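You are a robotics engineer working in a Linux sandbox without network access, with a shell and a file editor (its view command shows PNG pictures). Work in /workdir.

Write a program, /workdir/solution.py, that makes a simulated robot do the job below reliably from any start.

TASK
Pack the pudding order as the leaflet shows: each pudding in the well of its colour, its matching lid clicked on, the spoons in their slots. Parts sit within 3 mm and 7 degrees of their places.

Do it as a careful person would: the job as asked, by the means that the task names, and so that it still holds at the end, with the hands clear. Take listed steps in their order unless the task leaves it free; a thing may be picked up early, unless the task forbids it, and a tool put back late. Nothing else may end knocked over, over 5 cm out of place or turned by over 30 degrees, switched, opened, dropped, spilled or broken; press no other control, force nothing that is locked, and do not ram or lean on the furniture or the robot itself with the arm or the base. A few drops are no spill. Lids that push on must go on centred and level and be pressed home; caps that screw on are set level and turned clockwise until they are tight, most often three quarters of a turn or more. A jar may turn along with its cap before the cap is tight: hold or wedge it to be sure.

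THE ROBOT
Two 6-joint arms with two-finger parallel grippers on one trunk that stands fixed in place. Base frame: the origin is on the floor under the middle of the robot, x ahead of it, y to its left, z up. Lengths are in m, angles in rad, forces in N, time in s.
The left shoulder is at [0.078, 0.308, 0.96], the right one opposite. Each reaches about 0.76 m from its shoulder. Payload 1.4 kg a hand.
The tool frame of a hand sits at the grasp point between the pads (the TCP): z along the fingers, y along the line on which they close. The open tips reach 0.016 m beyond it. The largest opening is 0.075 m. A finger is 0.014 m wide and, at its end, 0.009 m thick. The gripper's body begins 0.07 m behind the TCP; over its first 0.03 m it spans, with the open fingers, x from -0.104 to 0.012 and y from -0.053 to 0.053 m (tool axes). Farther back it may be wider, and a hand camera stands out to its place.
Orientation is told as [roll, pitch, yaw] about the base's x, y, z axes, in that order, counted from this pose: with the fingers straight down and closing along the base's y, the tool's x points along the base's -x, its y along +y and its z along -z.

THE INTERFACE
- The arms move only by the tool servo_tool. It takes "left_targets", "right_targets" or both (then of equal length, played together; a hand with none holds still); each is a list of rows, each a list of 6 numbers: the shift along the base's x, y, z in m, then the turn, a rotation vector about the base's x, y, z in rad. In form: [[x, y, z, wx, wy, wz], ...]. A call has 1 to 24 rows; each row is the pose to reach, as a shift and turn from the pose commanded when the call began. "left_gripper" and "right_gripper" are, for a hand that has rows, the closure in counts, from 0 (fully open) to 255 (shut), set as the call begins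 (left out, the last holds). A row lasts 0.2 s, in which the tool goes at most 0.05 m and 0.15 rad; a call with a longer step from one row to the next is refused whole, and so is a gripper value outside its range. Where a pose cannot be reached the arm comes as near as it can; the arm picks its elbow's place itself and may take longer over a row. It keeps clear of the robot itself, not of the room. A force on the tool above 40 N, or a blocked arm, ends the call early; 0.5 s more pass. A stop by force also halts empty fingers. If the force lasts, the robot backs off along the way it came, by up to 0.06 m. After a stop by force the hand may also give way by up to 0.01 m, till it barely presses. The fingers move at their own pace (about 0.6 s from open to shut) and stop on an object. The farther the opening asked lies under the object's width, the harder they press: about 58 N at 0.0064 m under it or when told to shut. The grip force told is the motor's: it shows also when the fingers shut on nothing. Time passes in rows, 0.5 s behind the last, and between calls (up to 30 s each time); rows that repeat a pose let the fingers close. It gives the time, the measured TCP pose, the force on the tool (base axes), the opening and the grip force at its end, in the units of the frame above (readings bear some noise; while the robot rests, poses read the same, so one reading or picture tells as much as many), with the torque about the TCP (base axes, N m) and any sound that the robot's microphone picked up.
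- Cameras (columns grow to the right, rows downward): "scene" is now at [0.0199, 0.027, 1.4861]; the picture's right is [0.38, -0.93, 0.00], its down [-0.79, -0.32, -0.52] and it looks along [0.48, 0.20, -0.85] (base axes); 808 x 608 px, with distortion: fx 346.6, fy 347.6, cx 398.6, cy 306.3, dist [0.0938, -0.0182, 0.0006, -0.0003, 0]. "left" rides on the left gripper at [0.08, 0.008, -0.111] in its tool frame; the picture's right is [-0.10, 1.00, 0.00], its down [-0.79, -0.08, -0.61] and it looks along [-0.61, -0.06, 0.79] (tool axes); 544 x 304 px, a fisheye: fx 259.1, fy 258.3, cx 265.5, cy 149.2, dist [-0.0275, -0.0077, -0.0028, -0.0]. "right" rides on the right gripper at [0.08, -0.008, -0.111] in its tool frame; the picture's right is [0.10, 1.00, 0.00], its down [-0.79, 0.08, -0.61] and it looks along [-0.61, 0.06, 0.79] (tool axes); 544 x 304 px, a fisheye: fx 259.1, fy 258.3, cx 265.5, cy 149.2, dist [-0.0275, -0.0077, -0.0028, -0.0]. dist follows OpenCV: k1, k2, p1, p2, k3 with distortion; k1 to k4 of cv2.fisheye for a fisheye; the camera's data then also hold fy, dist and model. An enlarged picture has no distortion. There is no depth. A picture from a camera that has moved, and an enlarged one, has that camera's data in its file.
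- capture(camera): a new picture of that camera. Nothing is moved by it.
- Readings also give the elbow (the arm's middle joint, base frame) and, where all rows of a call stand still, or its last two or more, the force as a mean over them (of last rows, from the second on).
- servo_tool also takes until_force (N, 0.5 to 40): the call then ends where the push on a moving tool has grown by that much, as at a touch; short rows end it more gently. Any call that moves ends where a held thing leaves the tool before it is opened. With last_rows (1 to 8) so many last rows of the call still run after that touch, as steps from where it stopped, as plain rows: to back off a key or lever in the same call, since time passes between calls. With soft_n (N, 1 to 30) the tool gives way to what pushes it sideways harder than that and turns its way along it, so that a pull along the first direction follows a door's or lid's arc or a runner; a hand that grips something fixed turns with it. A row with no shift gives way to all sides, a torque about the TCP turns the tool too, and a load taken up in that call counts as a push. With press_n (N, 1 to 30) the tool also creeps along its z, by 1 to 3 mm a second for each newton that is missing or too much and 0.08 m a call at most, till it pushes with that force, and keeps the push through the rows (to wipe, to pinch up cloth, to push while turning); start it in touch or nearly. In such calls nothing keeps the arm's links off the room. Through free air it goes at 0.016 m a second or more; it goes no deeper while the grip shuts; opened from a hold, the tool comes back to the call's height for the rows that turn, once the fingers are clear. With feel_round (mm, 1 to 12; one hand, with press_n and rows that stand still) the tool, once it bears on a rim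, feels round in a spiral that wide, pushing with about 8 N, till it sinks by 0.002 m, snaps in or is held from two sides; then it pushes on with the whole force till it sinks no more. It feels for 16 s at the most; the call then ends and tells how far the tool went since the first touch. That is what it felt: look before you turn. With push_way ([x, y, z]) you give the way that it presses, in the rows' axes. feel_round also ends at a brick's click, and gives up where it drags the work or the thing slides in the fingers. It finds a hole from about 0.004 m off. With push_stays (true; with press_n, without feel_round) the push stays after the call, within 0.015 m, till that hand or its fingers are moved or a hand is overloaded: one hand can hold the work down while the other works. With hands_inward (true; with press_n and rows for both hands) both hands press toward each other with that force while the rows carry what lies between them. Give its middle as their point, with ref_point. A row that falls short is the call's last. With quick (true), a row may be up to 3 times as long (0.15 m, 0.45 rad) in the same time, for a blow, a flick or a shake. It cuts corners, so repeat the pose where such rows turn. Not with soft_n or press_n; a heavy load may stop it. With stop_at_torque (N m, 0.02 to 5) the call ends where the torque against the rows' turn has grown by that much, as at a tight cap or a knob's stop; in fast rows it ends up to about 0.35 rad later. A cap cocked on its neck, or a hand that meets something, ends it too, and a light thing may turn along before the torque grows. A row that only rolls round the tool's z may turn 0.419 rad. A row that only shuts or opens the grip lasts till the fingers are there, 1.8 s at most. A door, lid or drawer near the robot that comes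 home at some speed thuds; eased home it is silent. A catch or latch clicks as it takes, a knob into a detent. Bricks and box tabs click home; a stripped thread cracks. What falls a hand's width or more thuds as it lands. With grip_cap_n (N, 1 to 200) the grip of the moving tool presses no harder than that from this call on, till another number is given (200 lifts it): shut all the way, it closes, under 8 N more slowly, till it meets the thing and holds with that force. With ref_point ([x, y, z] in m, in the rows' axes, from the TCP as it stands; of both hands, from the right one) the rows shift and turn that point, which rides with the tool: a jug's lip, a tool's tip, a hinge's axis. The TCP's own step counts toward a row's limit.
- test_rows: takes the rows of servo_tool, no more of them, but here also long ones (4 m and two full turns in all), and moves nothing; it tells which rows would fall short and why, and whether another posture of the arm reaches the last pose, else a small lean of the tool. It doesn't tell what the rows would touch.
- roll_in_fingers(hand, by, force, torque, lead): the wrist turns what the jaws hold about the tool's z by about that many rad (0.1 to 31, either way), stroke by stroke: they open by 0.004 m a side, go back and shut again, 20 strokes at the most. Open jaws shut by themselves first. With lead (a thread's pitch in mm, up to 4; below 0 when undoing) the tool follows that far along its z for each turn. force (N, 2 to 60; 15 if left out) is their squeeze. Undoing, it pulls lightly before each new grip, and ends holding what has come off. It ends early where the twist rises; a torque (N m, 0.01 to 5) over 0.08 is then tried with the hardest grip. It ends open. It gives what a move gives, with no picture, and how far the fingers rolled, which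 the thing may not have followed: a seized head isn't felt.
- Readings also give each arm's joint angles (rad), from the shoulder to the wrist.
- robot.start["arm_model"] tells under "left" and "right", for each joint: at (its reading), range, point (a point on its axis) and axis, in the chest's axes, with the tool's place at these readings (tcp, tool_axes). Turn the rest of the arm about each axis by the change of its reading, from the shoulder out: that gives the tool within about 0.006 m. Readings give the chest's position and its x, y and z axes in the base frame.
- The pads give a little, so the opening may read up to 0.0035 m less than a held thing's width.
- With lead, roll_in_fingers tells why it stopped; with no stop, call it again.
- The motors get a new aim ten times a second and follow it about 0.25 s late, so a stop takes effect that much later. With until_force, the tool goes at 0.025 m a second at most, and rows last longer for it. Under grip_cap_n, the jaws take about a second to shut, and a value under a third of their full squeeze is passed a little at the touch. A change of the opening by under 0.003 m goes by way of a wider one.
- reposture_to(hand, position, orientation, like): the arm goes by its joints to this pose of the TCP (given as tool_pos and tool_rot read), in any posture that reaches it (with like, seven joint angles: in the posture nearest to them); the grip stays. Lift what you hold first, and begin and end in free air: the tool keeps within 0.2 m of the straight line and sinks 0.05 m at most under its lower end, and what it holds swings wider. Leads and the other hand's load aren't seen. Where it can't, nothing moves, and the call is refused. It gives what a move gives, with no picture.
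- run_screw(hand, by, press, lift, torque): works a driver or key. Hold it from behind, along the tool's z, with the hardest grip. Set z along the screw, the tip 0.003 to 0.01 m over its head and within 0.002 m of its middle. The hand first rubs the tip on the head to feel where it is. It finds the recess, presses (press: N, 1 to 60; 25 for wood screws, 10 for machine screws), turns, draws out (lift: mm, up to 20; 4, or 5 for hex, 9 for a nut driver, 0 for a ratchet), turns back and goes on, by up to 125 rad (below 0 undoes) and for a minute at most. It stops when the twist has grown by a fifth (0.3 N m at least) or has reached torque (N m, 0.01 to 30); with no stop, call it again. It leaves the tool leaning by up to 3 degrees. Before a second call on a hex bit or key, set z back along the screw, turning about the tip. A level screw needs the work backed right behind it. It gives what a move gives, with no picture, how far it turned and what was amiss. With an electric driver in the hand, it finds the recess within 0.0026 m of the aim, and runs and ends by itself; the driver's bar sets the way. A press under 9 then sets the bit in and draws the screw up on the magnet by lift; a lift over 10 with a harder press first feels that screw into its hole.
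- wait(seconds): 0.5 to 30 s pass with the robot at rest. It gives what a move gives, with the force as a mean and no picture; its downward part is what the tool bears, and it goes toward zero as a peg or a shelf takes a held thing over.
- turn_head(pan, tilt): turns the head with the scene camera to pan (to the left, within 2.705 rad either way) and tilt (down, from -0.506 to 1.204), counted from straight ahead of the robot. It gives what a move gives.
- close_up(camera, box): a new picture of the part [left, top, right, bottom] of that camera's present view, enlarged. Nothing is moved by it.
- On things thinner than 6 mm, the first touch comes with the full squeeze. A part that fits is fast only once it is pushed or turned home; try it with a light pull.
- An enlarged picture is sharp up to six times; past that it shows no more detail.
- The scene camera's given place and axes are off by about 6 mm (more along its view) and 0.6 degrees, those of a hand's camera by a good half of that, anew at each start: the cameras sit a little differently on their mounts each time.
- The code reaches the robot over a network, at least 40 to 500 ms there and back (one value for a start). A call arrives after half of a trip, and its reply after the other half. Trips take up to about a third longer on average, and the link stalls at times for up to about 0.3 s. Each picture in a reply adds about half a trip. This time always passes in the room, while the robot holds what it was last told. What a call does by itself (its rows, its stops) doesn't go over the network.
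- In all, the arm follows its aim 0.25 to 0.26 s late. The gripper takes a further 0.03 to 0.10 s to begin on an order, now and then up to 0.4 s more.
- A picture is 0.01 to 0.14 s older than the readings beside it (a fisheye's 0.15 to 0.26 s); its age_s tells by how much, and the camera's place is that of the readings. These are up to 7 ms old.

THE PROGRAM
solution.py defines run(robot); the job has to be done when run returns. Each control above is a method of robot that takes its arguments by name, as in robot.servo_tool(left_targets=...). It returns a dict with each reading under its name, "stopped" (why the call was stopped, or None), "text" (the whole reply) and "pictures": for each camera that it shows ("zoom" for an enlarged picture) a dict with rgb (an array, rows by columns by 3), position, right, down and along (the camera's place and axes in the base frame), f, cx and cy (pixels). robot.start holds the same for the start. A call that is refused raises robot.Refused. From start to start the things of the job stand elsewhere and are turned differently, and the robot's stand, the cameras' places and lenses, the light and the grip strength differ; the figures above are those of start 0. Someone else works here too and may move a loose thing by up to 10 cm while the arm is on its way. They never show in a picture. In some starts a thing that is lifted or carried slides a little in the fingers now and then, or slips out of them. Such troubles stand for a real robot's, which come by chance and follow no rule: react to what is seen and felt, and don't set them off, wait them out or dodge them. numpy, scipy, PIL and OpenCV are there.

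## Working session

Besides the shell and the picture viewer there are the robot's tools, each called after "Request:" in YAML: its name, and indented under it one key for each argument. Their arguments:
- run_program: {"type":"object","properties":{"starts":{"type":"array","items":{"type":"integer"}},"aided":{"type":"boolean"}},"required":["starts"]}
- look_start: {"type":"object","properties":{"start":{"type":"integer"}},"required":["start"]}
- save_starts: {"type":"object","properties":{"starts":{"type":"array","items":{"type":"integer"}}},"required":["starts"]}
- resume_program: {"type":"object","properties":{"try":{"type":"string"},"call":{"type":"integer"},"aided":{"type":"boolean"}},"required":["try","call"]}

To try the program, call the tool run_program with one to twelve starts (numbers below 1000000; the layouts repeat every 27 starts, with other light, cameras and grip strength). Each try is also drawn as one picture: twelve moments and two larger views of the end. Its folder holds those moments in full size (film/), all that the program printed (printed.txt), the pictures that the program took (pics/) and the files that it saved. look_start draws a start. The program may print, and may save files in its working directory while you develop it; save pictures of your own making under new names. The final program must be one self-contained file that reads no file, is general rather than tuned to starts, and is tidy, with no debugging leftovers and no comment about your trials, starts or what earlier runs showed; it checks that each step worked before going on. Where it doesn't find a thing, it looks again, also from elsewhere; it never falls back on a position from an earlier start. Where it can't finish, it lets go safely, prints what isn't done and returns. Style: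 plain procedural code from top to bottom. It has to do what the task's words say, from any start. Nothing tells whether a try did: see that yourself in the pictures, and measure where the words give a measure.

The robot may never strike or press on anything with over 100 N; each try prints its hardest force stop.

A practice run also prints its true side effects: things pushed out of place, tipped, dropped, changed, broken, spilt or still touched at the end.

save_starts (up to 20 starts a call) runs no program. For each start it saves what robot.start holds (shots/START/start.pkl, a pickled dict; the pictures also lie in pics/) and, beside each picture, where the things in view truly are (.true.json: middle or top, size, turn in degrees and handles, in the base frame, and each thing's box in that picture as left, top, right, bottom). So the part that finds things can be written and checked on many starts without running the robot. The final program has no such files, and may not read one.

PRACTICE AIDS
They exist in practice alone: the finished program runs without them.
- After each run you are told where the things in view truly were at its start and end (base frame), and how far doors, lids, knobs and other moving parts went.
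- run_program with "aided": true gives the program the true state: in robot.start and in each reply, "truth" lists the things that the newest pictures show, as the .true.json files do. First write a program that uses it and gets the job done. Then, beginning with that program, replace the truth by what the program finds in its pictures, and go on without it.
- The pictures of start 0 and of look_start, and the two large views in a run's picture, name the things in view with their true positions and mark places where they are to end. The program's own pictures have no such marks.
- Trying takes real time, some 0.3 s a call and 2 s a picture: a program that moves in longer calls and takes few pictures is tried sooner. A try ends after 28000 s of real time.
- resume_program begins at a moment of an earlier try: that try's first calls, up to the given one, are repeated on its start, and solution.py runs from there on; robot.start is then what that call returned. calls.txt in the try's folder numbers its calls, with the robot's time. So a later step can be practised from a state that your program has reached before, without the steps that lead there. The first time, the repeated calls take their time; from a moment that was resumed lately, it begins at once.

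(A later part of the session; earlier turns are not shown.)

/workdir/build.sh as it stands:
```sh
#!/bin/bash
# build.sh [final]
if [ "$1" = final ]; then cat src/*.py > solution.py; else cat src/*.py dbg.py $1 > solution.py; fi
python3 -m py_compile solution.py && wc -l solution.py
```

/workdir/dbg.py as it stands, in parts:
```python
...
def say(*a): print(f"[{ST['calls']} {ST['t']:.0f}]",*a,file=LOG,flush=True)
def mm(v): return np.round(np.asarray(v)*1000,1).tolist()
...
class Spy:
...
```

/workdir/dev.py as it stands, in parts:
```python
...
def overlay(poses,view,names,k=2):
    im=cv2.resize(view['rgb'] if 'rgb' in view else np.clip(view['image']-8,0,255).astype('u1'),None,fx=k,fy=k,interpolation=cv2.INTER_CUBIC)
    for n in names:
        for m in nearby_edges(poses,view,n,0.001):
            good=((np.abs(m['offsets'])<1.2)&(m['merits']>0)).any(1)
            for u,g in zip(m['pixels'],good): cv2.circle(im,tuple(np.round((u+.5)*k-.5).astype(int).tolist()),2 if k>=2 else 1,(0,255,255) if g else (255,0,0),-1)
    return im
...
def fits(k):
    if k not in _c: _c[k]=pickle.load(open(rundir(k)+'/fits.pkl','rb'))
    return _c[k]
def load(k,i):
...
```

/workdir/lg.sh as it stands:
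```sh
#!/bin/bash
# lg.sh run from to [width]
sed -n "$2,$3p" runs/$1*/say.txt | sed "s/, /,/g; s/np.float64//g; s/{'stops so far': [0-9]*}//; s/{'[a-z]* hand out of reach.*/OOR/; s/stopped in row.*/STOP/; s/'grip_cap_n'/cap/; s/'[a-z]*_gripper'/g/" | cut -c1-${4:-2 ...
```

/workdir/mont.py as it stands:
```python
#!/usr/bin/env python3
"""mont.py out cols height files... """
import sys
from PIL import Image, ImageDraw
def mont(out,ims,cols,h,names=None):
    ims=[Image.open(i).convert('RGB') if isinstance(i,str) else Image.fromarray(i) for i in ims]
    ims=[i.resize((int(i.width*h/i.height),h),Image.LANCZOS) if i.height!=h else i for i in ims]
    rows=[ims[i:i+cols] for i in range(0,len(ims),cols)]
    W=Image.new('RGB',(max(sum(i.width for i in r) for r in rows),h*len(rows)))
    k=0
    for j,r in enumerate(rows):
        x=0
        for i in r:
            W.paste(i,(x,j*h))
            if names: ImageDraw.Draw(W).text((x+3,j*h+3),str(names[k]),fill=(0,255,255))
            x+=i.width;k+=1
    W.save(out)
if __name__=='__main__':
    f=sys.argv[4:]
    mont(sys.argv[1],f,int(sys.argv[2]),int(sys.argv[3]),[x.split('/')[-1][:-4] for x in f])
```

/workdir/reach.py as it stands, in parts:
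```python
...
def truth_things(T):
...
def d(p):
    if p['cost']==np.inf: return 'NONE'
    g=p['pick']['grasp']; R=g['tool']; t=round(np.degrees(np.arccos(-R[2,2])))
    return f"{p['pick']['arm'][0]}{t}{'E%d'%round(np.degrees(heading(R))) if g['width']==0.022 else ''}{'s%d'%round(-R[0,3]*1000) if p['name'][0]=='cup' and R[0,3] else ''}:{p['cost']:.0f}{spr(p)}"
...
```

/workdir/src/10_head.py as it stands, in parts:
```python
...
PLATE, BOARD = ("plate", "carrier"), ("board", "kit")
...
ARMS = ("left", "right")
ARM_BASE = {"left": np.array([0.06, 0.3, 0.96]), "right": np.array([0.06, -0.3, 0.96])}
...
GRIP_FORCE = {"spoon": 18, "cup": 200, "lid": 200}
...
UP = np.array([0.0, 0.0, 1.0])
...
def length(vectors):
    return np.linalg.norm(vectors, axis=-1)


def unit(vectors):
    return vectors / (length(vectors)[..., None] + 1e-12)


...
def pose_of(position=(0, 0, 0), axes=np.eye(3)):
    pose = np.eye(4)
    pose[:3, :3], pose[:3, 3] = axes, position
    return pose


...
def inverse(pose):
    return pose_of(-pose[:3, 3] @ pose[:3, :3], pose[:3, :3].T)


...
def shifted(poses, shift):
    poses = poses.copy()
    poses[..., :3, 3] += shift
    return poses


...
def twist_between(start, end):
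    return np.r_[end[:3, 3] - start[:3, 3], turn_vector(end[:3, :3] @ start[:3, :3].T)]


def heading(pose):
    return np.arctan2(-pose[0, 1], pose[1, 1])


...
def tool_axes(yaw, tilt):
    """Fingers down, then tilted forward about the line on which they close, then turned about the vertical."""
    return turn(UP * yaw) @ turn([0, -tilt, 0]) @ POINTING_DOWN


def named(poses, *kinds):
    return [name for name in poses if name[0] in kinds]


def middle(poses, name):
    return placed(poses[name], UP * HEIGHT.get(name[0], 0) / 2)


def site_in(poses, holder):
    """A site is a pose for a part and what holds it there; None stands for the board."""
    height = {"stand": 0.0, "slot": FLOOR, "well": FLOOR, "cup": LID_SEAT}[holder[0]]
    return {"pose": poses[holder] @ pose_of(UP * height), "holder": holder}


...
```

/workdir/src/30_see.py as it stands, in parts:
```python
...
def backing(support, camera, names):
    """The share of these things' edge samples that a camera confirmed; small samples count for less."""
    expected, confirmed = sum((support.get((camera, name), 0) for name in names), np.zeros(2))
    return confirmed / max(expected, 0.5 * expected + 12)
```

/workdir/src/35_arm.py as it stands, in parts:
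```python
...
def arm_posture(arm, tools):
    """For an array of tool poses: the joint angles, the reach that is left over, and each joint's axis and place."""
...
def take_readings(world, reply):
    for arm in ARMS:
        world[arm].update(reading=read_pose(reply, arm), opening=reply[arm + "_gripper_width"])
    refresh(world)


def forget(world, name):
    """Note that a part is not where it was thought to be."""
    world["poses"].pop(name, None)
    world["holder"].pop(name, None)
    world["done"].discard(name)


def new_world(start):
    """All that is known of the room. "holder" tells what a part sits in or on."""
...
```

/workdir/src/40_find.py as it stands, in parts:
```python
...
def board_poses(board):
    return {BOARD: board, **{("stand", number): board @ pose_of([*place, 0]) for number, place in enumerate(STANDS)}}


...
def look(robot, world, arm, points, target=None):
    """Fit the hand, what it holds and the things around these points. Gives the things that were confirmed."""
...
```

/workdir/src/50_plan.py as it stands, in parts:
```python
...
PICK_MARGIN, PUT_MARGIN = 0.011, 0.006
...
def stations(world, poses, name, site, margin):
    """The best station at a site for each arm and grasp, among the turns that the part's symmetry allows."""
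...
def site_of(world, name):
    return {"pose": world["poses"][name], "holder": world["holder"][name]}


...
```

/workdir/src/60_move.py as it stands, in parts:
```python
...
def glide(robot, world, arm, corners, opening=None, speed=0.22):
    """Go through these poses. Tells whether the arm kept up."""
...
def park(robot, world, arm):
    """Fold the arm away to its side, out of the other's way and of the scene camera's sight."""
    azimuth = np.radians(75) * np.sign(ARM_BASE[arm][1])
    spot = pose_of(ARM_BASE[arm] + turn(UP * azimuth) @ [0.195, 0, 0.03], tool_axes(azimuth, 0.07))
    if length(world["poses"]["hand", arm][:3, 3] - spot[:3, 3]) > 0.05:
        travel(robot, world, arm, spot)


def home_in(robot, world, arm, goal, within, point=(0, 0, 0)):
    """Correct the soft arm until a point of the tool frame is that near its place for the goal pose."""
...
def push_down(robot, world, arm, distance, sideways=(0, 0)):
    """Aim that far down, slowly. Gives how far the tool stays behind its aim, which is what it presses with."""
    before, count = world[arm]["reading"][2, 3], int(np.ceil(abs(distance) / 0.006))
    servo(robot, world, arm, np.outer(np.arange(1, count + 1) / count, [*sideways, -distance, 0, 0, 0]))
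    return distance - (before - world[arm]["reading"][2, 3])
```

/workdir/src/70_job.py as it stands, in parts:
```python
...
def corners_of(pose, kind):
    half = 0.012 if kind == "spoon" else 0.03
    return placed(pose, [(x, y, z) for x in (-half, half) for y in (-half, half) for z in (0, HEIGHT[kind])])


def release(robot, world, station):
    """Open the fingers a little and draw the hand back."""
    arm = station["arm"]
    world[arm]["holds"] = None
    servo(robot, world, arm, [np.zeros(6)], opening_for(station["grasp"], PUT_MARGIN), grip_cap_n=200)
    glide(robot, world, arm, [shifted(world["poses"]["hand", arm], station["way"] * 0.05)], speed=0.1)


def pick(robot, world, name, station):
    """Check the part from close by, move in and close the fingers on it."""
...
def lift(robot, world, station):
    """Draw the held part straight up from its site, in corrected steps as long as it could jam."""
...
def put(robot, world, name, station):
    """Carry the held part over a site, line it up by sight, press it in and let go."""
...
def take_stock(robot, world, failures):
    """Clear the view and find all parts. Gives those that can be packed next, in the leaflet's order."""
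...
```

```bash
cd /workdir && export OMP_NUM_THREADS=1 OPENBLAS_NUM_THREADS=1 && cat > tmp/v.py <<'E'
import sys; sys.path.insert(0,'.')
from dev import *
ims=[];nms=[]
for run,i in [('15.45',64),('15.45',67),('15.30',90),('15.30',93)]:
    r=load(run,i)
    for v in r['views']: ims.append(overlay(r['out'],v,[('spoon',0)] if i in(64,90) else [],1)); nms.append(f'{run} {i}')
mont('tmp/a.png',ims,4,450,nms)
E
python3 tmp/v.py
```

```text
(no output)
```

View /workdir/tmp/a.png

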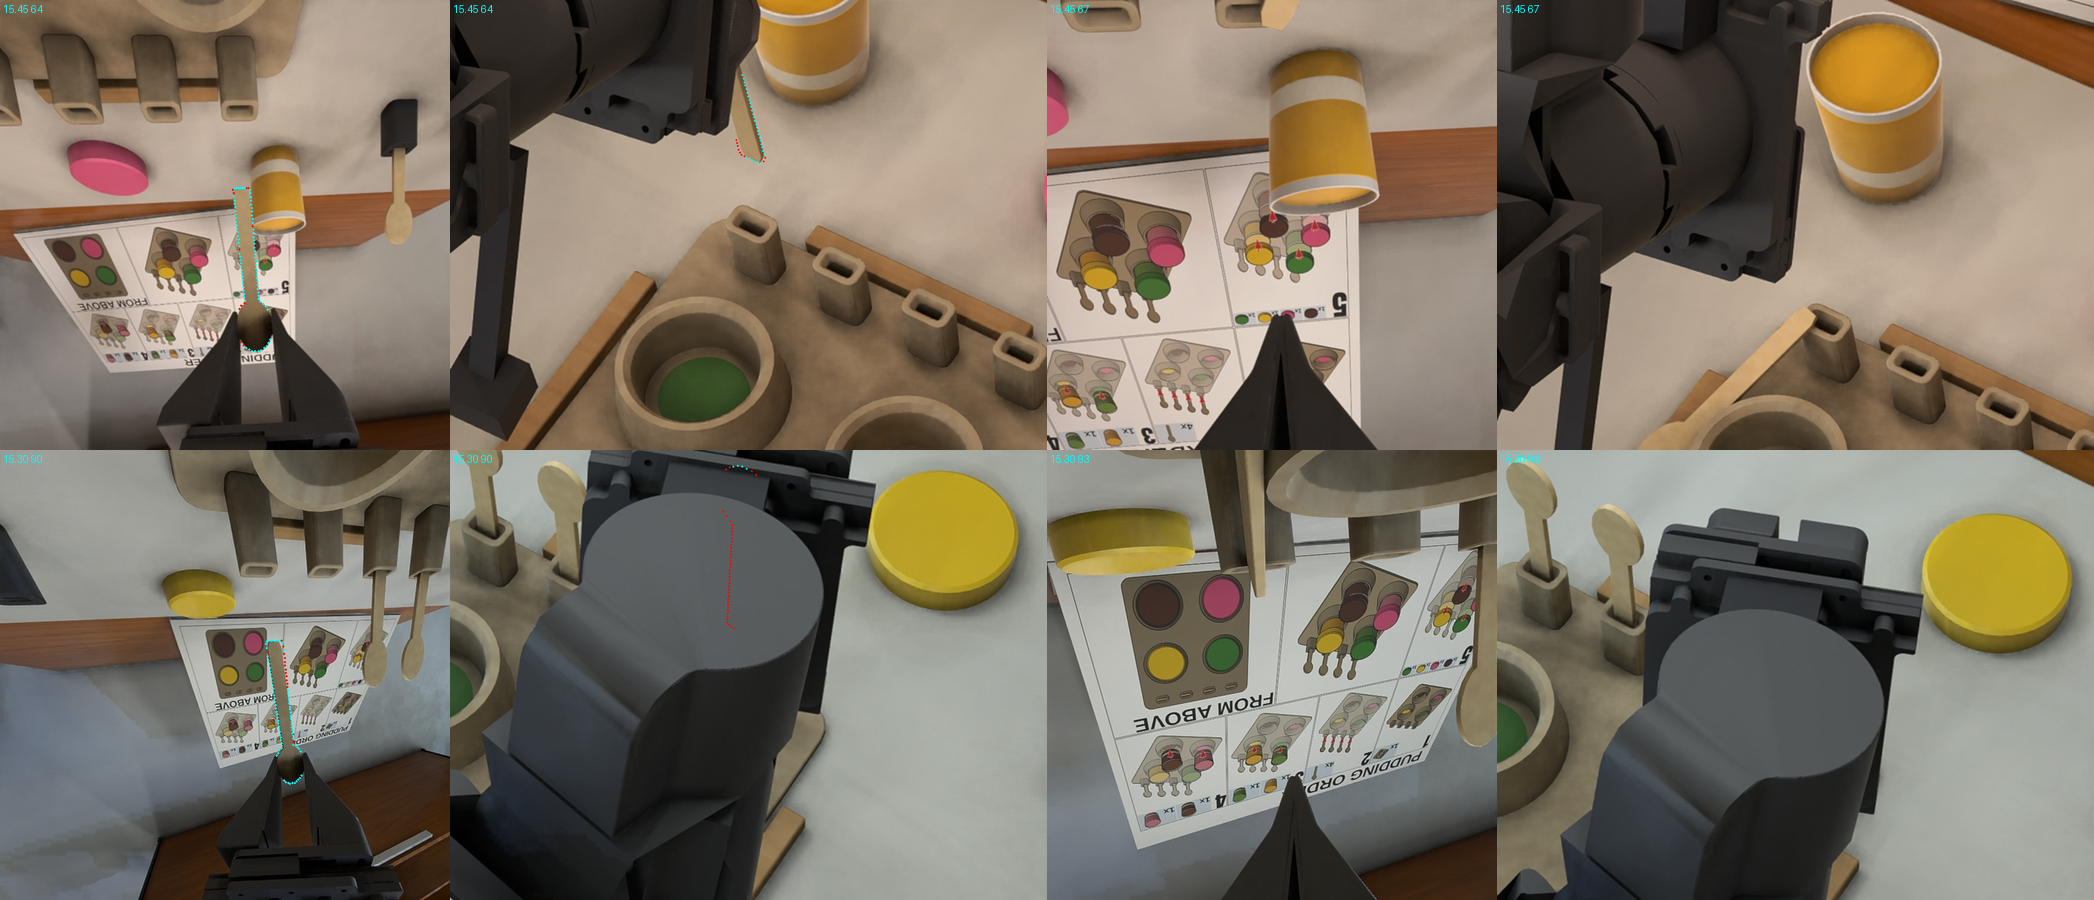

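```bash
cd /workdir && n=$(grep -n "PICK cup:berry" runs/015_start41/say.txt | head -1 | cut -d: -f1); ./lg.sh 015_start41 $n $((n+34)) 200;  n=$(grep -n "PICK lid:cocoa" runs/015_start41/say.txt | head -1 | cut -d: -f1); ./lg.sh 015_start41 $n $((n+12)) 230
```

```text
[174 401] PICK cup:berry l 72 0.05162363799656122 spin -18.7 cost 10.1 None [782.4,55.6,748.1] real 834
[175 416]   servo l 21 cmd [602.4,-392.8,-151.0] [35.9,-62.2,-79.3] miss [0.0,4.4,1.6] [0.0,0.4,0.7] F [-6.1,1.6,1.5] w 73.7 0.0 {g: 5}  
[176 417]   servo l 2 cmd [22.1,-14.5,-5.5] [-0.8,-2.2,-3.3] miss [0.1,-2.5,1.8] [-0.1,-0.2,-0.2] F [-8.5,2.0,1.4] w 73.7 0.1   
[178 417] LOOK fit97 l cup:berry ok hand [-7.8,5.0,3.8] [-0.6,-1.2,-0.0] bias [-13.7,-4.2,12.5] [0.1,-4.7,0.3]  target [-0.1,-0.3,0.0] [0.0,0.0,0.0] fix [0.45,0.95] l/cuber=0.90 s/cuber=0.65
[179 420]   servo l 3 cmd [12.7,-9.1,-15.1] [1.0,1.2,-0.7] miss [2.0,0.9,3.8] [-0.0,-0.6,-0.1] F [-3.0,1.3,0.4] w 73.7 0.1   
[180 421]   servo l 2 cmd [-1.5,-0.7,-3.0] [-0.0,0.3,0.1] miss [-0.6,0.1,-3.1] [0.0,0.1,-0.3] F [-0.2,0.5,1.2] w 73.7 0.1   
[180 421]  homed [0.1,-0.3,2.4] in 1
[181 422]   servo l 2 cmd [5.0,-1.9,-5.2] [-0.0,0.1,0.2] miss [-0.7,-0.1,-3.1] [0.3,0.6,-0.1] F [5.1,-0.5,-0.7] w 73.7 0.1   
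[181 422]  homed [1.9,-0.3,1.8] in 1
[182 423]   servo l 2 cmd [6.9,-2.1,-6.3] [-0.2,-0.3,0.1] miss [3.4,-1.5,24.3] [-0.7,-2.5,-0.2] F [-3.1,0.8,2.1] w 73.7 0.1   
[183 424]   servo l 2 cmd [-0.4,0.3,-10.0] [0.2,0.7,0.1] miss [-2.5,0.3,-0.8] [0.2,0.5,-0.0] F [-2.2,0.9,1.4] w 73.7 0.1   OOR
[184 425]   servo l 2 cmd [1.1,0.2,-9.9] [0.1,0.6,0.1] miss [-7.8,1.9,-18.0] [0.7,2.0,-0.1] F [0.9,-0.1,-0.5] w 73.7 0.1   OOR
[185 426]   servo l 2 cmd [5.2,-1.1,8.5] [-0.3,-0.7,0.1] miss [-3.7,1.5,-5.8] [-0.1,0.4,0.1] F [-0.4,-0.6,-1.6] w 73.7 0.1   OOR
[186 427]   servo l 2 cmd [5.1,-1.6,8.1] [-0.1,-0.7,0.0] miss [-3.4,0.3,1.2] [-0.0,-0.1,-0.0] F [0.1,0.0,-1.3] w 73.7 0.0   OOR
[186 427]  homed [4.9,-0.8,0.8] in 5
[187 428]   servo l 2 cmd [7.8,-2.1,-6.0] [-0.0,-0.2,0.0] miss [-6.8,1.8,8.9] [-0.1,-0.2,-0.1] F [-1.2,0.4,0.2] w 73.7 0.1   OOR
[188 429]   servo l 2 cmd [6.6,-1.7,-7.3] [0.0,-0.0,0.1] miss [-3.0,0.7,17.6] [-0.5,-1.6,-0.1] F [-1.5,0.4,0.9] w 73.7 0.1   OOR
[189 430]   servo l 2 cmd [3.1,-0.8,-9.5] [0.2,0.5,0.1] miss [-10.3,3.2,-16.0] [0.7,2.4,-0.0] F [0.4,-0.1,-0.7] w 73.7 0.1   OOR
[190 431]   servo l 2 cmd [9.3,-2.7,2.3] [-0.2,-0.7,0.1] miss [-8.5,2.9,-2.6] [0.1,0.4,-0.0] F [0.9,0.7,-2.1] w 73.7 0.0   OOR
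[191 432]   servo l 2 cmd [9.2,-3.0,2.6] [-0.1,-0.6,0.0] miss [-9.3,2.4,-3.1] [0.1,0.6,-0.2] F [-0.2,0.2,-1.4] w 73.7 0.2   OOR
[191 432]  homed [13.2,-3.7,4.3] in 5
[191 432] RAISE the fingers do not get to it
[192 433]   servo l 1 cmd [0.0,0.0,0.0] [0.0,0.0,0.0] miss [0.6,-0.4,3.0] [-0.1,-0.2,0.0] F [-0.4,0.5,-1.8] w 63.6 0.0 {cap: 200,g: 39}  
[193 435]   servo l 5 cmd [-27.9,9.4,40.5] [0.0,0.0,-0.0] miss [4.0,-2.0,18.1] [-0.8,-2.7,0.0] F [2.0,-0.2,-0.7] w 63.6 0.1   
[194 440]   servo l 21 cmd [-595.9,395.1,131.2] [-32.8,65.5,79.6] miss [-1.2,0.2,-5.8] [-0.7,1.5,-0.2] F [-0.2,-2.4,-2.4] w 63.6 0.1   
[195 441]   servo l 2 cmd [-20.5,14.3,4.7] [-2.4,0.6,3.3] miss [-0.0,-0.1,0.6] [-0.2,-0.1,-0.1] F [-0.1,-1.5,-0.9] w 63.6 0.1   
[197 441] SURVEY fit98 fits 1 carrier 0.91 [0.0,-0.0] s/cumat=0.95 s/cuman=0.97 s/cucoc=0.95 s/cuber=0.97 s/limat=0.94 s/liman=0.87 s/licoc=0.96 s/liber=0.93 s/sp0=1.00 s/sp1=0.97 s/sp2=0.96 s/sp3=0.9
[197 441] RAISE it is out of reach
[199 441] SURVEY fit99 fits 1 carrier 0.92 [-0.0,-0.0] s/cumat=0.95 s/cuman=0.97 s/cucoc=0.96 s/cuber=0.96 s/limat=0.94 s/liman=0.87 s/licoc=0.96 s/liber=0.93 s/sp0=0.99 s/sp1=0.97 s/sp2=0.96 s/sp3=0.
[199 441] RAISE it is out of reach
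[201 441] SURVEY fit100 fits 1 carrier 0.92 [-0.0,0.0] s/cumat=0.94 s/cuman=0.97 s/cucoc=0.96 s/cuber=0.96 s/limat=0.94 s/liman=0.87 s/licoc=0.96 s/liber=0.93 s/sp0=1.00 s/sp1=0.97 s/sp2=0.97 s/sp3=0.
[201 441] RAISE it is out of reach
[203 441] SURVEY fit101 fits 1 carrier 0.92 [-0.0,-0.0] s/cumat=0.94 s/cuman=0.97 s/cucoc=0.96 s/cuber=0.96 s/limat=0.94 s/liman=0.86 s/licoc=0.96 s/liber=0.93 s/sp0=1.00 s/sp1=0.97 s/sp2=0.97 s/sp3=0
[203 441] RAISE it is out of reach
[205 441] SURVEY fit102 fits 1 carrier 0.92 [-0.0,-0.0] s/cumat=0.95 s/cuman=0.96 s/cucoc=0.96 s/cuber=0.96 s/limat=0.94 s/liman=0.87 s/licoc=0.96 s/liber=0.92 s/sp0=1.00 s/sp1=0.97 s/sp2=0.95 s/sp3=0
[243 580] PICK lid:cocoa r 25 0.06 spin -5.7 cost 4.2 None [199.0,-237.2,748.0] real 1180
[244 593]   servo r 18 cmd [96.4,260.2,-170.3] [20.5,23.3,67.9] miss [0.3,0.0,0.8] [-0.2,-0.3,-0.0] F [-0.1,0.5,2.1] w 75.3 0.1 {g: 0}  
[245 593] LOOK fit111 r lid:cocoa ok hand [2.7,0.1,0.1] [0.0,-0.1,-0.0] bias [1.0,-10.5,3.0] [-0.2,2.1,1.8]  target [-2.2,-0.1,-0.0] [-0.0,0.0,-0.0] fix [0.0] r/licoc=0.94
[246 596]   servo r 9 cmd [-4.2,-0.2,-58.7] [0.1,0.5,0.1] miss [-0.3,-0.7,0.7] [-0.0,-0.1,-0.2] F [0.7,-0.1,0.7] w 75.3 0.0   
[247 597]   servo r 2 cmd [0.2,0.6,-2.1] [0.0,0.0,0.1] miss [-0.7,-0.5,0.3] [-0.1,0.1,-0.0] F [-0.1,0.7,0.8] w 75.3 0.0   
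[247 597]  homed [0.8,0.7,-0.9] in 1
[248 598]   servo r 1 cmd [0.0,0.0,0.0] [0.0,0.0,0.0] miss [0.4,0.4,-1.0] [0.2,-0.0,0.0] F [-0.2,-0.3,0.5] w 0.0 34.9 {cap: 200,g: 255}  
[248 598] RAISE the fingers did not close on it
[249 600]   servo r 1 cmd [0.0,0.0,0.0] [0.0,0.0,0.0] miss [-0.1,0.1,0.0] [0.0,0.0,0.0] F [-0.1,0.5,-0.4] w 72.3 0.1 {cap: 200,g: 10}  
[250 602]   servo r 5 cmd [-0.6,-0.1,50.0] [-0.0,0.0,-0.0] miss [-0.8,-0.3,-2.4] [-0.1,0.3,0.2] F [1.9,-0.3,-1.7] w 72.3 0.1   
[251 606]   servo r 19 cmd [-91.3,-260.5,179.1] [-20.9,-23.7,-67.9] miss [0.8,2.6,0.9] [0.3,0.3,0.2] F [0.3,4.0,-2.5] w 72.3 0.1   
[253 606] FORGET lid:cocoa
[253 606]   seek lid:cocoa scene 1 [(0.94,113)] True
```

```bash
cd /workdir && n=$(grep -n "PICK lid:cocoa" runs/015_start41/say.txt | tail -1 | cut -d: -f1); ./lg.sh 015_start41 $n $((n+8)) 230; grep -h "SEAT" runs/015_start{39,41,30,45}/say.txt | cut -d' ' -f4- | tr '\n' ';' | sed 's/, /,/g; s/SEAT //g'; echo; n=$(grep -n "PICK spoon:0" runs/015_start39/say.txt | tail -1 | cut -d: -f1); ./lg.sh 015_start39 $n $((n+40)) 150 | grep -v homed | tail -22
```

```text
[253 606] PICK lid:cocoa r 10 0.06 spin 22.0 cost 0.0 None [284.8,-272.3,748.0] real 1215
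[254 618]   servo r 21 cmd [175.4,223.0,-162.1] [-3.9,-6.1,96.6] miss [1.7,-2.5,3.2] [-0.5,-0.9,-0.5] F [-0.9,-0.5,2.5] w 75.1 0.1 {g: 0}  
[255 618] LOOK fit114 r lid:cocoa ok hand [0.2,-0.5,1.8] [-0.1,-0.1,0.0] bias [-0.8,-10.9,-0.5] [-1.2,2.0,1.7]  target [-0.3,0.8,-0.0] [0.0,0.0,-0.0] fix [0.0] r/licoc=0.94
[256 622]   servo r 9 cmd [-1.5,3.5,-63.2] [-0.1,0.9,0.5] miss [0.4,0.6,-0.7] [-0.1,0.1,0.4] F [0.7,0.0,1.3] w 75.1 0.0   
[256 622]  homed [-0.4,-0.5,-1.3] in 0
[257 624]   servo r 1 cmd [0.0,0.0,0.0] [0.0,0.0,0.0] miss [-0.5,-0.4,-0.5] [0.0,-0.1,-0.0] F [0.7,0.0,2.1] w 58.1 51.1 {cap: 200,g: 255}  
[258 625]   servo r 3 cmd [-0.3,-0.0,21.9] [0.0,0.0,-0.0] miss [-2.7,-0.8,-2.2] [-0.1,0.4,-0.0] F [-0.1,-0.2,-1.3] w 58.1 50.8   
[258 625] PUT lid:cocoa r 10 0.06 spin 5.0 cost 0.0 cup:cocoa
[259 629]   servo r 16 cmd [92.5,196.6,71.5] [1.5,-0.0,-16.9] miss [2.6,0.9,4.5] [0.5,-0.2,-0.0] F [2.2,1.1,1.8] w 58.1 50.8   
spoon:3 slot:0 [1.5,-0.7,0.3] 1.9 True;spoon:0 slot:1 [-0.5,1.2,0.4] 1.6 True;spoon:2 slot:3 [0.9,-1.0,-0.2] 1.2 True;spoon:1 slot:2 [0.8,0.1,0.4] 0.2 True;cup:matcha well:matcha [0.7,0.4,0.3] 0.1 True;cup:mango well:mango [0.7,0.5,0.4] 0.2 True;cup:cocoa well:cocoa [0.6,0.3,0.6] 0.1 True;cup:berry well:berry [0.9,-0.0,0.3] 0.3 True;lid:matcha cup:matcha [0.7,0.3,-0.3] 0.1 True;lid:mango cup:mango [0.7,-0.5,-0.7] 0.3 True;lid:cocoa cup:cocoa [0.7,-0.5,-0.8] 0.1 True;lid:berry cup:berry [0.6,-0.2,-0.7] 0.2 True;spoon:1 slot:0 [1.3,2.0,1.0] 2.5 True;spoon:0 slot:3 [-0.7,-0.2,0.6] 0.8 True;spoon:3 slot:2 [0.2,0.7,0.5] 0.2 True;spoon:2 slot:1 [0.3,0.5,0.3] 0.3 True;cup:matcha well:matcha [0.1,0.9,0.0] 0.2 True;cup:mango well:mango [0.4,0.4,-0.1] 0.5 True;cup:cocoa well:cocoa [0.7,0.3,0.4] 0.2 True;lid:matcha cup:matcha [0.7,-1.1,-1.0] 0.1 True;lid:mango cup:mango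 [0.5,0.1,-0.5] 0.2 True;lid:cocoa cup:cocoa [1.1,0.3,-1.7] 0.1 True;spoon:1 stand:1 [-0.2,-0.0,1.2] 0.2 False;spoon:1 slot:0 [0.2,-0.5,0.6] 0.3 True;spoon:2 slot:1 [0.5,0.1,0.2] 0.3 True;spoon:3 slot:3 [-0.8,1.4,0.4] 2.6 True;cup:matcha well:matcha [0.7,0.3,0.2] 0.4 True;cup:mango well:mango [0.6,-0.3,-0.1] 0.2 True;cup:cocoa well:cocoa [0.6,0.0,0.4] 0.4 True;cup:berry well:berry [0.4,0.2,0.7] 0.4 True;lid:matcha cup:matcha [0.6,-0.5,-0.5] 0.1 True;lid:mango cup:mango [0.4,0.7,-0.7] 0.5 True;lid:cocoa cup:cocoa [0.2,0.9,-1.4] 0.3 True;lid:berry cup:berry [0.2,0.7,-0.4] 0.4 True;spoon:1 slot:0 [1.5,-0.6,0.7] 1.6 True;spoon:2 slot:3 [1.6,-1.4,0.9] 2.8 True;spoon:3 slot:2 [-0.6,1.2,0.3] 1.7 True;cup:matcha well:matcha [0.5,-0.1,0.3] 0.0 True;cup:mango well:mango [0.4,0.3,0.4] 0.1 True;cup:cocoa well:cocoa [0.4,-0.5,0.4] 0.3 True;cup:berry well:berry [-0.4,-0.0,0.3] 0.6 True;lid:matcha cup:matcha [1.2,-0.0,-0.5] 0.3 True;lid:mango cup:mango [0.6,-0.7,-0.8] 0.2 True;lid:cocoa cup:cocoa [0.1,1.0,-0.9] 0.4 True;lid:berry cup:berry [0.3,0.9,-0.7] 0.2 True;
[53 152]   servo r 2 cmd [0.0,0.0,9.6] [0.0,0.0,0.0] miss [-0.6,1.1,-7.9] [-0.0,-0.1,0.1] F [-1.2,0.3,0.9] w 1.7 18.8   
[54 153]   servo r 1 cmd [0.0,0.0,0.0] [0.0,0.0,0.0] miss [-0.3,0.2,-0.2] [0.0,0.1,0.1] F [0.3,0.2,0.8] w 14.8 0.1 {cap: 200,g: 204}  
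[55 155]   servo r 5 cmd [-0.4,-0.2,50.1] [0.0,0.0,0.0] miss [-1.6,-3.3,-14.2] [-0.6,1.1,-0.2] F [-3.8,-2.3,-1.2] w 14.8 0.0   
[57 155] LOOK fit80 r spoon:0 ok hand [-0.9,0.4,-0.4] [-0.1,-0.0,-0.0] bias [8.1,-7.3,-11.7] [-3.1,0.9,-0.1]  target [0.3,0.2,0.4] [-1.3,-0.9,0.1] fix
[57 155]  SEAT spoon:0 slot:1 [-0.5,1.2,0.4] 1.6 True
[58 164]   servo r 21 cmd [-447.5,-454.5,104.9] [7.7,46.8,-104.2] miss [-4.2,0.4,6.0] [-0.2,-0.7,-0.5] F [-0.3,2.5,-1.9] w 14.8 0.0   
[59 165]   servo r 3 cmd [-41.4,-41.6,7.9] [3.4,1.4,-9.9] miss [2.1,1.2,0.5] [0.3,-0.2,0.2] F [0.1,0.8,-1.9] w 14.8 0.1   
[61 165] SURVEY fit81 fits 1 carrier 0.96 [0.1,0.3] s/cumat=0.95 s/cuman=0.86 s/cucoc=0.91 s/cuber=0.98 s/limat=0.95 s/liman=0.95 s/licoc=0.96 s/liber
[61 165] PICK spoon:2 l 78 0.022 spin -22.3 cost 0.5 stand:0 [792.1,131.2,748.6] real 374
[62 182]   servo l 21 cmd [652.3,-342.6,-114.5] [37.0,-69.2,-81.0] miss [1.0,1.6,-0.2] [-0.0,0.2,0.0] F [0.9,-0.5,0.4] w 43.8 0.1 {g: 105}  
[63 183]   servo l 2 cmd [23.4,-12.3,-4.2] [-0.9,-2.4,-3.4] miss [-0.4,-0.3,2.4] [0.2,-0.2,-0.1] F [-10.4,2.3,1.4] w 43.8 0.2   
[65 183] LOOK fit82 l spoon:2 ok hand [0.2,-2.1,0.8] [-0.2,-0.0,0.0] bias [2.1,-3.6,-2.7] [-1.5,1.3,0.5]  target [-0.2,0.0,0.6] [-0.0,-0.1,-0.3] fix [
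[66 188]   servo l 8 cmd [-1.9,0.8,-46.5] [0.1,0.1,-0.3] miss [-1.1,-0.2,-0.6] [0.1,0.4,0.2] F [-0.9,0.1,0.9] w 43.8 0.0   
[67 190]   servo l 1 cmd [0.0,0.0,0.0] [0.0,0.0,0.0] miss [0.8,-0.3,0.1] [0.1,-0.4,-0.4] F [6.0,-1.6,0.2] w 19.7 15.3 {cap: 18,g: 255}  
[68 192]   servo l 3 cmd [-0.0,0.0,20.0] [0.0,-0.0,0.0] miss [-1.2,-1.1,-14.2] [0.2,1.1,-0.1] F [1.4,-0.1,-1.4] w 19.4 14.4   
[69 194]   servo l 3 cmd [1.2,1.2,20.0] [-0.2,-1.1,0.1] miss [0.7,0.1,1.5] [0.1,0.1,-0.1] F [2.2,-1.1,-1.4] w 19.4 13.8   
[70 195]   servo l 3 cmd [-0.8,-0.1,22.0] [-0.1,-0.1,0.1] miss [0.6,-0.1,-0.1] [-0.0,-0.1,-0.1] F [3.5,-0.2,-1.9] w 19.4 14.0   
[70 195] PUT spoon:2 l 78 0.022 spin -22.0 cost 2.2 slot:3
[71 200]   servo l 19 cmd [-241.6,-182.3,3.7] [-0.5,1.0,1.0] miss [-0.4,-0.1,12.9] [-0.2,-1.0,-0.2] F [-1.7,1.1,0.7] w 19.4 13.6   
[73 200] LOOK fit83 l slot:3 ok hand [0.8,0.2,-0.9] [0.2,-0.1,-0.6] bias [3.2,-1.6,-3.6] [-1.0,1.0,-0.1]  target [0.0,0.0,0.0] [0.0,0.0,0.0] inhand [-
[74 205]   servo l 4 cmd [-0.6,-1.4,-27.3] [-0.0,1.2,0.6] miss [-1.1,1.2,-3.4] [0.1,0.4,0.1] F [-0.9,0.1,0.7] w 19.3 16.3   
[75 206]   servo l 2 cmd [1.0,-1.0,0.3] [-0.1,-0.2,-0.1] miss [0.8,-0.4,0.7] [-0.0,0.1,0.0] F [-0.7,0.8,0.5] w 19.3 16.8   
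```

```bash
cd /workdir && export OMP_NUM_THREADS=1 OPENBLAS_NUM_THREADS=1 && cat reach.py | head -40; cat > tmp/far.py <<'E'
import sys; sys.path.insert(0,'.')
from dev import *
from reach import truth_things
for s in range(27):
    T=truth_things(json.load(open(f'shots/{s}/pics/000_scene.true.json'))['things'])
    P=board_poses(T[PLATE]); d=lambda p,a:np.hypot(*(p[:2,3]-ARM_BASE[a][:2]))
    print(s,np.round(T[PLATE][:2,3],3),round(np.degrees(heading(T[PLATE]))),'sp0',[round(1000*d(P['stand',0],a)) for a in ARMS],'sp1',[round(1000*d(P['stand',1],a)) for a in ARMS],'cups',sorted([round(1000*min(d(T[n],a) for a in ARMS)) for n in named(T,'cup')])[-2:],'lids',sorted([round(1000*min(d(T[n],a) for a in ARMS)) for n in named(T,'lid')])[-1:],'near',round(1000*min(T[n][0,3] for n in named(T,'cup','lid'))))
E
python3 tmp/far.py
```

```text
from dev import *
FL=dict(green='matcha',yellow='mango',pink='berry',brown='cocoa')
def truth_things(T):
    sp=[t for t in T if 'spoon' in t['name']]; R=turn(UP*np.radians(sp[0]['yaw']+90)); c=np.mean([t['centre'] for t in sp],0)-R@[0.13,0,0]; c[2]=BOARD_Z
    P={**carrier_poses(pose_of(c,R)),**board_poses(pose_of(c,R))}
    for i in range(4): P['spoon',i]=P['stand',i]
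    for t in T:
        n=t['name'].split()
        if n[-1]=='pudding': P['cup',n[0]]=pose_of([*t['centre'][:2],BOARD_Z])
        if n[-1]=='lid': P['lid',FL[n[0]]]=pose_of([*t['centre'][:2],BOARD_Z])
    return P
def truth_world(s):
    w=new_world(pickle.load(open(f'shots/{s}/start.pkl','rb')))
    w['poses'].update(truth_things(json.load(open(f'shots/{s}/pics/000_scene.true.json'))['things']))
    for n in named(w['poses'],*PARTS): w['holder'][n]=('stand',n[1]) if n[0]=='spoon' else None
    return w
def spr(p):
    v=[arm_posture(q['arm'],(q['site']['pose']@q['turn']@q['grasp']['tool'])[None])['spare'][0]*1000 for q in (p['pick'],p['put'])]
    return f'({v[0]:.0f},{v[1]:.0f})' if min(v)<25 else ''
def d(p):
    if p['cost']==np.inf: return 'NONE'
    g=p['pick']['grasp']; R=g['tool']; t=round(np.degrees(np.arccos(-R[2,2])))
    return f"{p['pick']['arm'][0]}{t}{'E%d'%round(np.degrees(heading(R))) if g['width']==0.022 else ''}{'s%d'%round(-R[0,3]*1000) if p['name'][0]=='cup' and R[0,3] else ''}:{p['cost']:.0f}{spr(p)}"
def do(w,n,h,out):
    for k in range(4):
        p=plan_transfer(w,n,h); m=p['name']; out.append(('' if m==n else f'[{m[0]}{m[1]}]')+d(p))
        s=p['put']['site'] if p['cost']<np.inf else site_in(w['poses'],h)
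        w['poses'][m],w['holder'][m]=s['pose'],s['holder']
        if s['holder']==h: break
        out[-1]+='>>'
if __name__=='__main__':
  for s in eval(sys.argv[1]):
    w=truth_world(s); out=[]; t=time.time(); sp=[('spoon',i) for i in range(4)]; sl=[('slot',i) for i in range(4)]
    while sp:
        a,b=next_spoon(w,sp,sl); out.append(f'{a[1]}>{b[1]}'); do(w,a,b,out); sp.remove(a); sl.remove(b)
    t1=time.time()-t
    for k,h in(('cup','well'),('lid','cup')):
        out.append('|')
        for f in WELLS:
            if (k,f) in w['poses'] and (h,f) in w['poses']: do(w,(k,f),(h,f),out)
0 [0.33 0.21] 0 sp0 [427, 850] sp1 [410, 798] cups [442, 510] lids [538] near 218
1 [ 0.417 -0.05 ] -45 sp0 [676, 700] sp1 [656, 643] cups [605, 646] lids [426] near 251
2 [0.43 0.01] 0 sp0 [502, 743] sp1 [512, 700] cups [430, 579] lids [608] near 332
3 [ 0.453 -0.014] -45 sp0 [696, 749] sp1 [672, 691] cups [599, 738] lids [481] near 297
4 [0.38 0.06] 0 sp0 [450, 750] sp1 [454, 703] cups [402, 553] lids [561] near 269
5 [0.43 0.01] 0 sp0 [502, 743] sp1 [512, 700] cups [434, 583] lids [579] near 355
6 [ 0.453 -0.085] -45 sp0 [723, 717] sp1 [704, 661] cups [585, 672] lids [463] near 202
7 [ 0.417 -0.12 ] -45 sp0 [707, 670] sp1 [693, 615] cups [649, 707] lids [582] near 260
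8 [0.33 0.31] 0 sp0 [472, 939] sp1 [443, 885] cups [500, 554] lids [498] near 239
9 [ 0.382 -0.085] -45 sp0 [659, 653] sp1 [644, 596] cups [595, 646] lids [426] near 245
10 [0.33 0.36] 0 sp0 [500, 985] sp1 [466, 930] cups [402, 512] lids [515] near 245
11 [0.38 0.06] 0 sp0 [450, 750] sp1 [454, 703] cups [424, 583] lids [554] near 246
12 [0.523 0.056] -45 sp0 [743, 845] sp1 [713, 787] cups [652, 704] lids [452] near 272
13 [0.38 0.06] 0 sp0 [450, 750] sp1 [454, 703] cups [378, 549] lids [552] near 243
14 [ 0.453 -0.085] -45 sp0 [723, 717] sp1 [704, 661] cups [679, 761] lids [542] near 202
15 [0.33 0.26] 0 sp0 [447, 894] sp1 [424, 841] cups [465, 510] lids [561] near 262
16 [0.33 0.01] 0 sp0 [403, 680] sp1 [415, 633] cups [459, 508] lids [482] near 214
17 [0.33 0.26] 0 sp0 [447, 894] sp1 [424, 841] cups [471, 533] lids [506] near 236
18 [ 0.453 -0.014] -45 sp0 [696, 749] sp1 [672, 691] cups [633, 703] lids [503] near 265
19 [ 0.453 -0.014] -45 sp0 [696, 749] sp1 [672, 691] cups [598, 680] lids [408] near 301
20 [ 0.417 -0.05 ] -45 sp0 [676, 700] sp1 [656, 643] cups [643, 753] lids [522] near 281
21 [0.33 0.26] 0 sp0 [447, 894] sp1 [424, 841] cups [380, 451] lids [547] near 205
22 [0.33 0.31] 0 sp0 [472, 939] sp1 [443, 885] cups [494, 564] lids [498] near 213
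23 [ 0.38 -0.04] 0 sp0 [461, 673] sp1 [478, 629] cups [442, 582] lids [543] near 270
24 [ 0.38 -0.04] 0 sp0 [461, 673] sp1 [478, 629] cups [523, 563] lids [557] near 257
25 [0.43 0.01] 0 sp0 [502, 743] sp1 [512, 700] cups [427, 645] lids [585] near 307
26 [ 0.38 -0.04] 0 sp0 [461, 673] sp1 [478, 629] cups [376, 558] lids [561] near 287
```

```bash
cd /workdir && export OMP_NUM_THREADS=1 OPENBLAS_NUM_THREADS=1 && cat > tmp/b.py <<'E'
import sys; sys.path.insert(0,'.')
from dev import *
np.set_printoptions(precision=1,suppress=True,linewidth=200)
for tilt in (60,65,69,72,76,80,89):
    for d in np.arange(0.7,0.8,0.0005):
        T=pose_of([0.06+d,0.3,0.748+0.054+0.016*np.cos(np.radians(tilt))],tool_axes(0,np.radians(tilt)))
        if arm_posture('left',T[None])['spare'][0]<0: print(tilt,round(d,4),end='; '); break
print()
for run in ('15.41','15.30','15.39','15.45'):
  F=fits(run)
  for a in ARMS:
    rows=[]
    for r in F:
        if r['views'][0]['camera'][1]==a and len(r['names'])>2 and any(('hand',a) in m['names'] for m in r['movers']) and backing(r['support'],a,r['names'])>0.75:
            rd=r['reading'][a]; b=twist_between(rd,r['out']['hand',a]); p=arm_posture(a,rd[None]); out=unit((rd[:3,3]-ARM_BASE[a])*(1,1,0)); side=np.cross(UP,out)
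            rows.append([length((rd[:3,3]-ARM_BASE[a])[:2])*1000,p['spare'][0]*1000,np.degrees(np.arccos(-rd[2,2])),b[:3]@out*1000,b[2]*1000,np.degrees(b[3:]@side)])
    rows=np.array(sorted(rows)); print(run,a,'| '.join(' '.join('%.0f'%x for x in q) for q in rows[[0,len(rows)//3,2*len(rows)//3,-3,-2,-1]]))
E
python3 tmp/b.py
```

```text
60 0.722; 65 0.7355; 69 0.744; 72 0.75; 76 0.756; 80 0.7605; 89 0.764; 
15.41 left 453 141 32 -0 8 -3| 489 110 29 6 4 -3| 577 22 29 3 4 -3| 577 22 29 3 4 -3| 582 19 29 4 4 -3| 717 28 69 -12 12 -4
15.41 right 163 245 22 -4 3 2| 416 264 53 -4 -10 3| 502 21 11 -9 -4 3| 640 35 53 -4 -12 2| 681 13 53 -5 -13 3| 687 37 67 -0 -15 2
15.30 left 447 174 37 -4 -9 3| 516 164 69 0 -11 3| 574 174 82 3 -17 3| 689 35 71 6 -14 3| 689 35 71 6 -14 3| 689 35 71 6 -14 3
15.30 right 234 260 6 -5 3 -4| 366 185 27 -8 8 -5| 450 38 7 -5 2 -5| 685 11 59 -11 13 -4| 695 -1 57 -20 15 -5| 698 22 65 -13 14 -4
15.39 left 449 73 11 0 -3 1| 501 112 33 5 0 0| 591 165 79 4 -4 0| 710 23 70 4 -3 1| 714 17 71 3 -3 1| 741 20 79 3 -3 1
15.39 right 398 177 33 5 -4 2| 548 164 61 3 -11 3| 616 30 43 1 -9 3| 636 15 43 1 -10 3| 636 15 43 1 -10 3| 637 26 60 7 -11 2
15.45 left 389 50 2 5 -1 -3| 448 17 4 -1 0 -2| 524 64 32 -1 5 -2| 689 12 60 -4 7 -3| 692 8 58 -5 5 -3| 700 28 63 -8 9 -2
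15.45 right 242 271 12 -2 -0 1| 357 72 6 -4 2 1| 472 28 13 -3 -2 1| 636 25 44 -2 -7 2| 664 42 60 -0 -11 1| 666 30 60 -1 -11 1
```

```bash
cd /workdir && cat > exp.py <<'E'
def run(robot):
    global grasps
    robot=Spy(robot); world=new_world(robot.start); P=world['poses']
    try:
        take_stock(robot,world,collections.Counter())
        if heading(P[PLATE])>-0.3:
            name=max(named(P,'cup'),key=lambda n:min(length(P[n][:3,3]-ARM_BASE[a]) for a in ARMS))
            for short,force in [(0.026,200),(0.030,10),(0.033,10),(0.033,40),(0.036,6),(0.036,20),(0.039,8)]:
                g={"tool":pose_of([-short,0,0.054+0.016*np.cos(np.radians(69))],tool_axes(0,np.radians(69))),"width":2*np.sqrt(0.0265**2-(short-0.016)**2),"cost":0}
                grasps=lambda kind:[g]; GRIP_FORCE['cup']=force; say('TEST',short,force)
                st=min(stations(world,P,name,site_of(world,name),PICK_MARGIN),key=lambda s:s['cost']); arm=st['arm']
                try:
                    pick(robot,world,name,st); out=unit(P['hand',arm][:3,2]*(1,1,0)); t0=P['hand',arm].copy()
                    glide(robot,world,arm,[shifted(t0,-0.02*out+0.002*UP)],speed=0.04); take_readings(world,robot.wait(seconds=2))
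                    look(robot,world,arm,corners_of(P[name],'cup'))
                    glide(robot,world,arm,[shifted(t0,-0.02*out+0.02*UP)],speed=0.04); take_readings(world,robot.wait(seconds=2))
                    look(robot,world,arm,corners_of(P[name],'cup'))
                    glide(robot,world,arm,[shifted(t0,0.002*UP)],speed=0.04)
                except Setback: pass
                forget(world,name); release(robot,world,st); take_stock(robot,world,collections.Counter())
        else:
            for stand,deg,skew,bite,force in [(2,78,0.4,0.009,18),(3,78,0.4,0.003,18),(1,78,0.15,0.003,200),(0,78,0.4,0.006,35)]:
                name=[n for n,h in world['holder'].items() if h==('stand',stand)][0]
                g={"tool":pose_of([0,0,0.08]-tool_axes(skew,np.radians(deg))@UP*bite,tool_axes(skew,np.radians(deg))),"width":0.022,"cost":0}
                grasps=lambda kind:[g]; GRIP_FORCE['spoon']=force; say('TEST',stand,deg,skew,bite,force)
                st=min(stations(world,P,name,site_of(world,name),PICK_MARGIN),key=lambda s:s['cost'])
                if st['cost']==np.inf: say('no station'); continue
                arm=st['arm']
                try:
                    pick(robot,world,name,st); lift(robot,world,st); site=site_in(P,('stand',stand))['pose']
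                    goal=shifted(site@st['turn']@inverse(world[arm]['grip']),0.034*UP+0.0055*site[:3,0])
                    glide(robot,world,arm,[goal],speed=0.05); look(robot,world,arm,corners_of(P[name],'spoon')); say('TRUTH',[(t['centre'],t.get('yaw')) for t in ST['truth']['things' if isinstance(ST['truth'],dict) else slice(None)] if 'spoon' in t['name']],'est',mm(middle(P,name)))
                    home_in(robot,world,arm,goal,0.001,world[arm]['grip'][:3,3])
                    for k in range(4): push_down(robot,world,arm,0.01)
                    look(robot,world,arm,corners_of(P[name],'spoon'))
                    push_down(robot,world,arm,-0.05); put(robot,world,name,st)
                except Setback:
                    forget(world,name); release(robot,world,st)
                for a in ARMS: park(robot,world,a)
    except Exception: say(traceback.format_exc())
    pickle.dump(FITS,open('fits.pkl','wb'))
E
./build.sh exp.py
```

```text
1641 solution.py
```

Request:
run_program:
  starts: [25,1]
  aided: true

```text
start 25: the program ran to its end; ended at 163 s after 81 calls; force stops 0; side effects: none; picture: runs/016_start25/film.png
truly, at the start (base frame, m): matcha pudding middle [0.307, 0.25, 0.778], turned -78.0 degrees; mango pudding middle [0.485, 0.341, 0.778], turned 66.0 degrees; berry pudding middle [0.397, 0.31, 0.778], turned 134.0 degrees; cocoa pudding middle [0.657, 0.055, 0.778], turned -23.0 degrees; birch spoon middle [0.56, 0.25, 0.795], turned -90.0 degrees; birch spoon middle [0.56, 0.19, 0.795], turned -90.0 degrees; birch spoon middle [0.56, -0.17, 0.795], turned -90.0 degrees; birch spoon middle [0.56, -0.23, 0.795], turned -90.0 degrees; green pudding lid middle [0.524, -0.317, 0.755], turned -33.0 degrees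; yellow pudding lid middle [0.356, -0.132, 0.755], turned -165.0 degrees; pink pudding lid middle [0.64, -0.223, 0.755], turned -131.0 degrees; brown pudding lid middle [0.471, -0.185, 0.755], turned 45.0 degrees; pulp carrier middle [0.43, 0.01, 0.764], turned -90.0 degrees; pudding board middle [0.485, 0.01, 0.758], turned -90.0 degrees
truly, at the end (base frame, m): matcha pudding middle [0.307, 0.25, 0.778], turned -78.0 degrees; mango pudding middle [0.485, 0.341, 0.778], turned 66.0 degrees; berry pudding middle [0.397, 0.31, 0.778], turned 134.0 degrees; cocoa pudding middle [0.688, 0.036, 0.778], turned -24.0 degrees; birch spoon middle [0.56, 0.25, 0.795], turned -90.0 degrees; birch spoon middle [0.56, 0.19, 0.795], turned -90.0 degrees; birch spoon middle [0.56, -0.17, 0.795], turned -90.0 degrees; birch spoon middle [0.56, -0.23, 0.795], turned -90.0 degrees; green pudding lid middle [0.524, -0.317, 0.755], turned -33.0 degrees; yellow pudding lid middle [0.356, -0.132, 0.755], turned -165.0 degrees; pink pudding lid middle [0.64, -0.223, 0.755], turned -131.0 degrees; brown pudding lid middle [0.471, -0.185, 0.755], turned 45.0 degrees

start 1: the program ran to its end; ended at 111 s after 52 calls; force stops 0; side effects: none; picture: runs/016_start1/film.png
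truly, at the start (base frame, m): matcha pudding middle [0.522, 0.15, 0.778], turned -52.0 degrees; mango pudding middle [0.645, 0.146, 0.778], turned 149.0 degrees; berry pudding middle [0.564, 0.287, 0.778], turned -152.0 degrees; cocoa pudding middle [0.675, -0.103, 0.778], turned -43.0 degrees; birch spoon middle [0.679, 0.028, 0.795], turned -135.0 degrees; birch spoon middle [0.636, -0.014, 0.795], turned -135.0 degrees; birch spoon middle [0.382, -0.269, 0.795], turned -135.0 degrees; birch spoon middle [0.339, -0.311, 0.795], turned -135.0 degrees; green pudding lid middle [0.251, -0.319, 0.755], turned -64.0 degrees; yellow pudding lid middle [0.281, -0.156, 0.755], turned 123.0 degrees; pink pudding lid middle [0.485, -0.279, 0.755], turned 64.0 degrees; brown pudding lid middle [0.342, -0.235, 0.755], turned 49.0 degrees; pulp carrier middle [0.417, -0.049, 0.764], turned -135.0 degrees; pudding board middle [0.456, -0.088, 0.758], turned -135.0 degrees; pudding order leaflet middle [0.684, -0.379, 0.873], turned -125.0 degrees; slim battery pack middle [0.488, -0.375, 1.353], turned -135.0 degrees
truly, at the end (base frame, m): matcha pudding middle [0.522, 0.15, 0.778], turned -52.0 degrees; mango pudding middle [0.645, 0.146, 0.778], turned 149.0 degrees; berry pudding middle [0.564, 0.287, 0.778], turned -152.0 degrees; cocoa pudding middle [0.733, -0.045, 0.778], turned -45.0 degrees; birch spoon middle [0.767, 0.016, 0.749], turned 36.0 degrees; birch spoon middle [0.689, -0.049, 0.749], turned 48.0 degrees; birch spoon middle [0.382, -0.269, 0.795], turned -135.0 degrees; birch spoon middle [0.339, -0.311, 0.795], turned -135.0 degrees; green pudding lid middle [0.251, -0.319, 0.755], turned -64.0 degrees; yellow pudding lid middle [0.281, -0.156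, 0.755], turned 123.0 degrees; pink pudding lid middle [0.485, -0.279, 0.755], turned 64.0 degrees; brown pudding lid middle [0.342, -0.235, 0.755], turned 50.0 degrees
```

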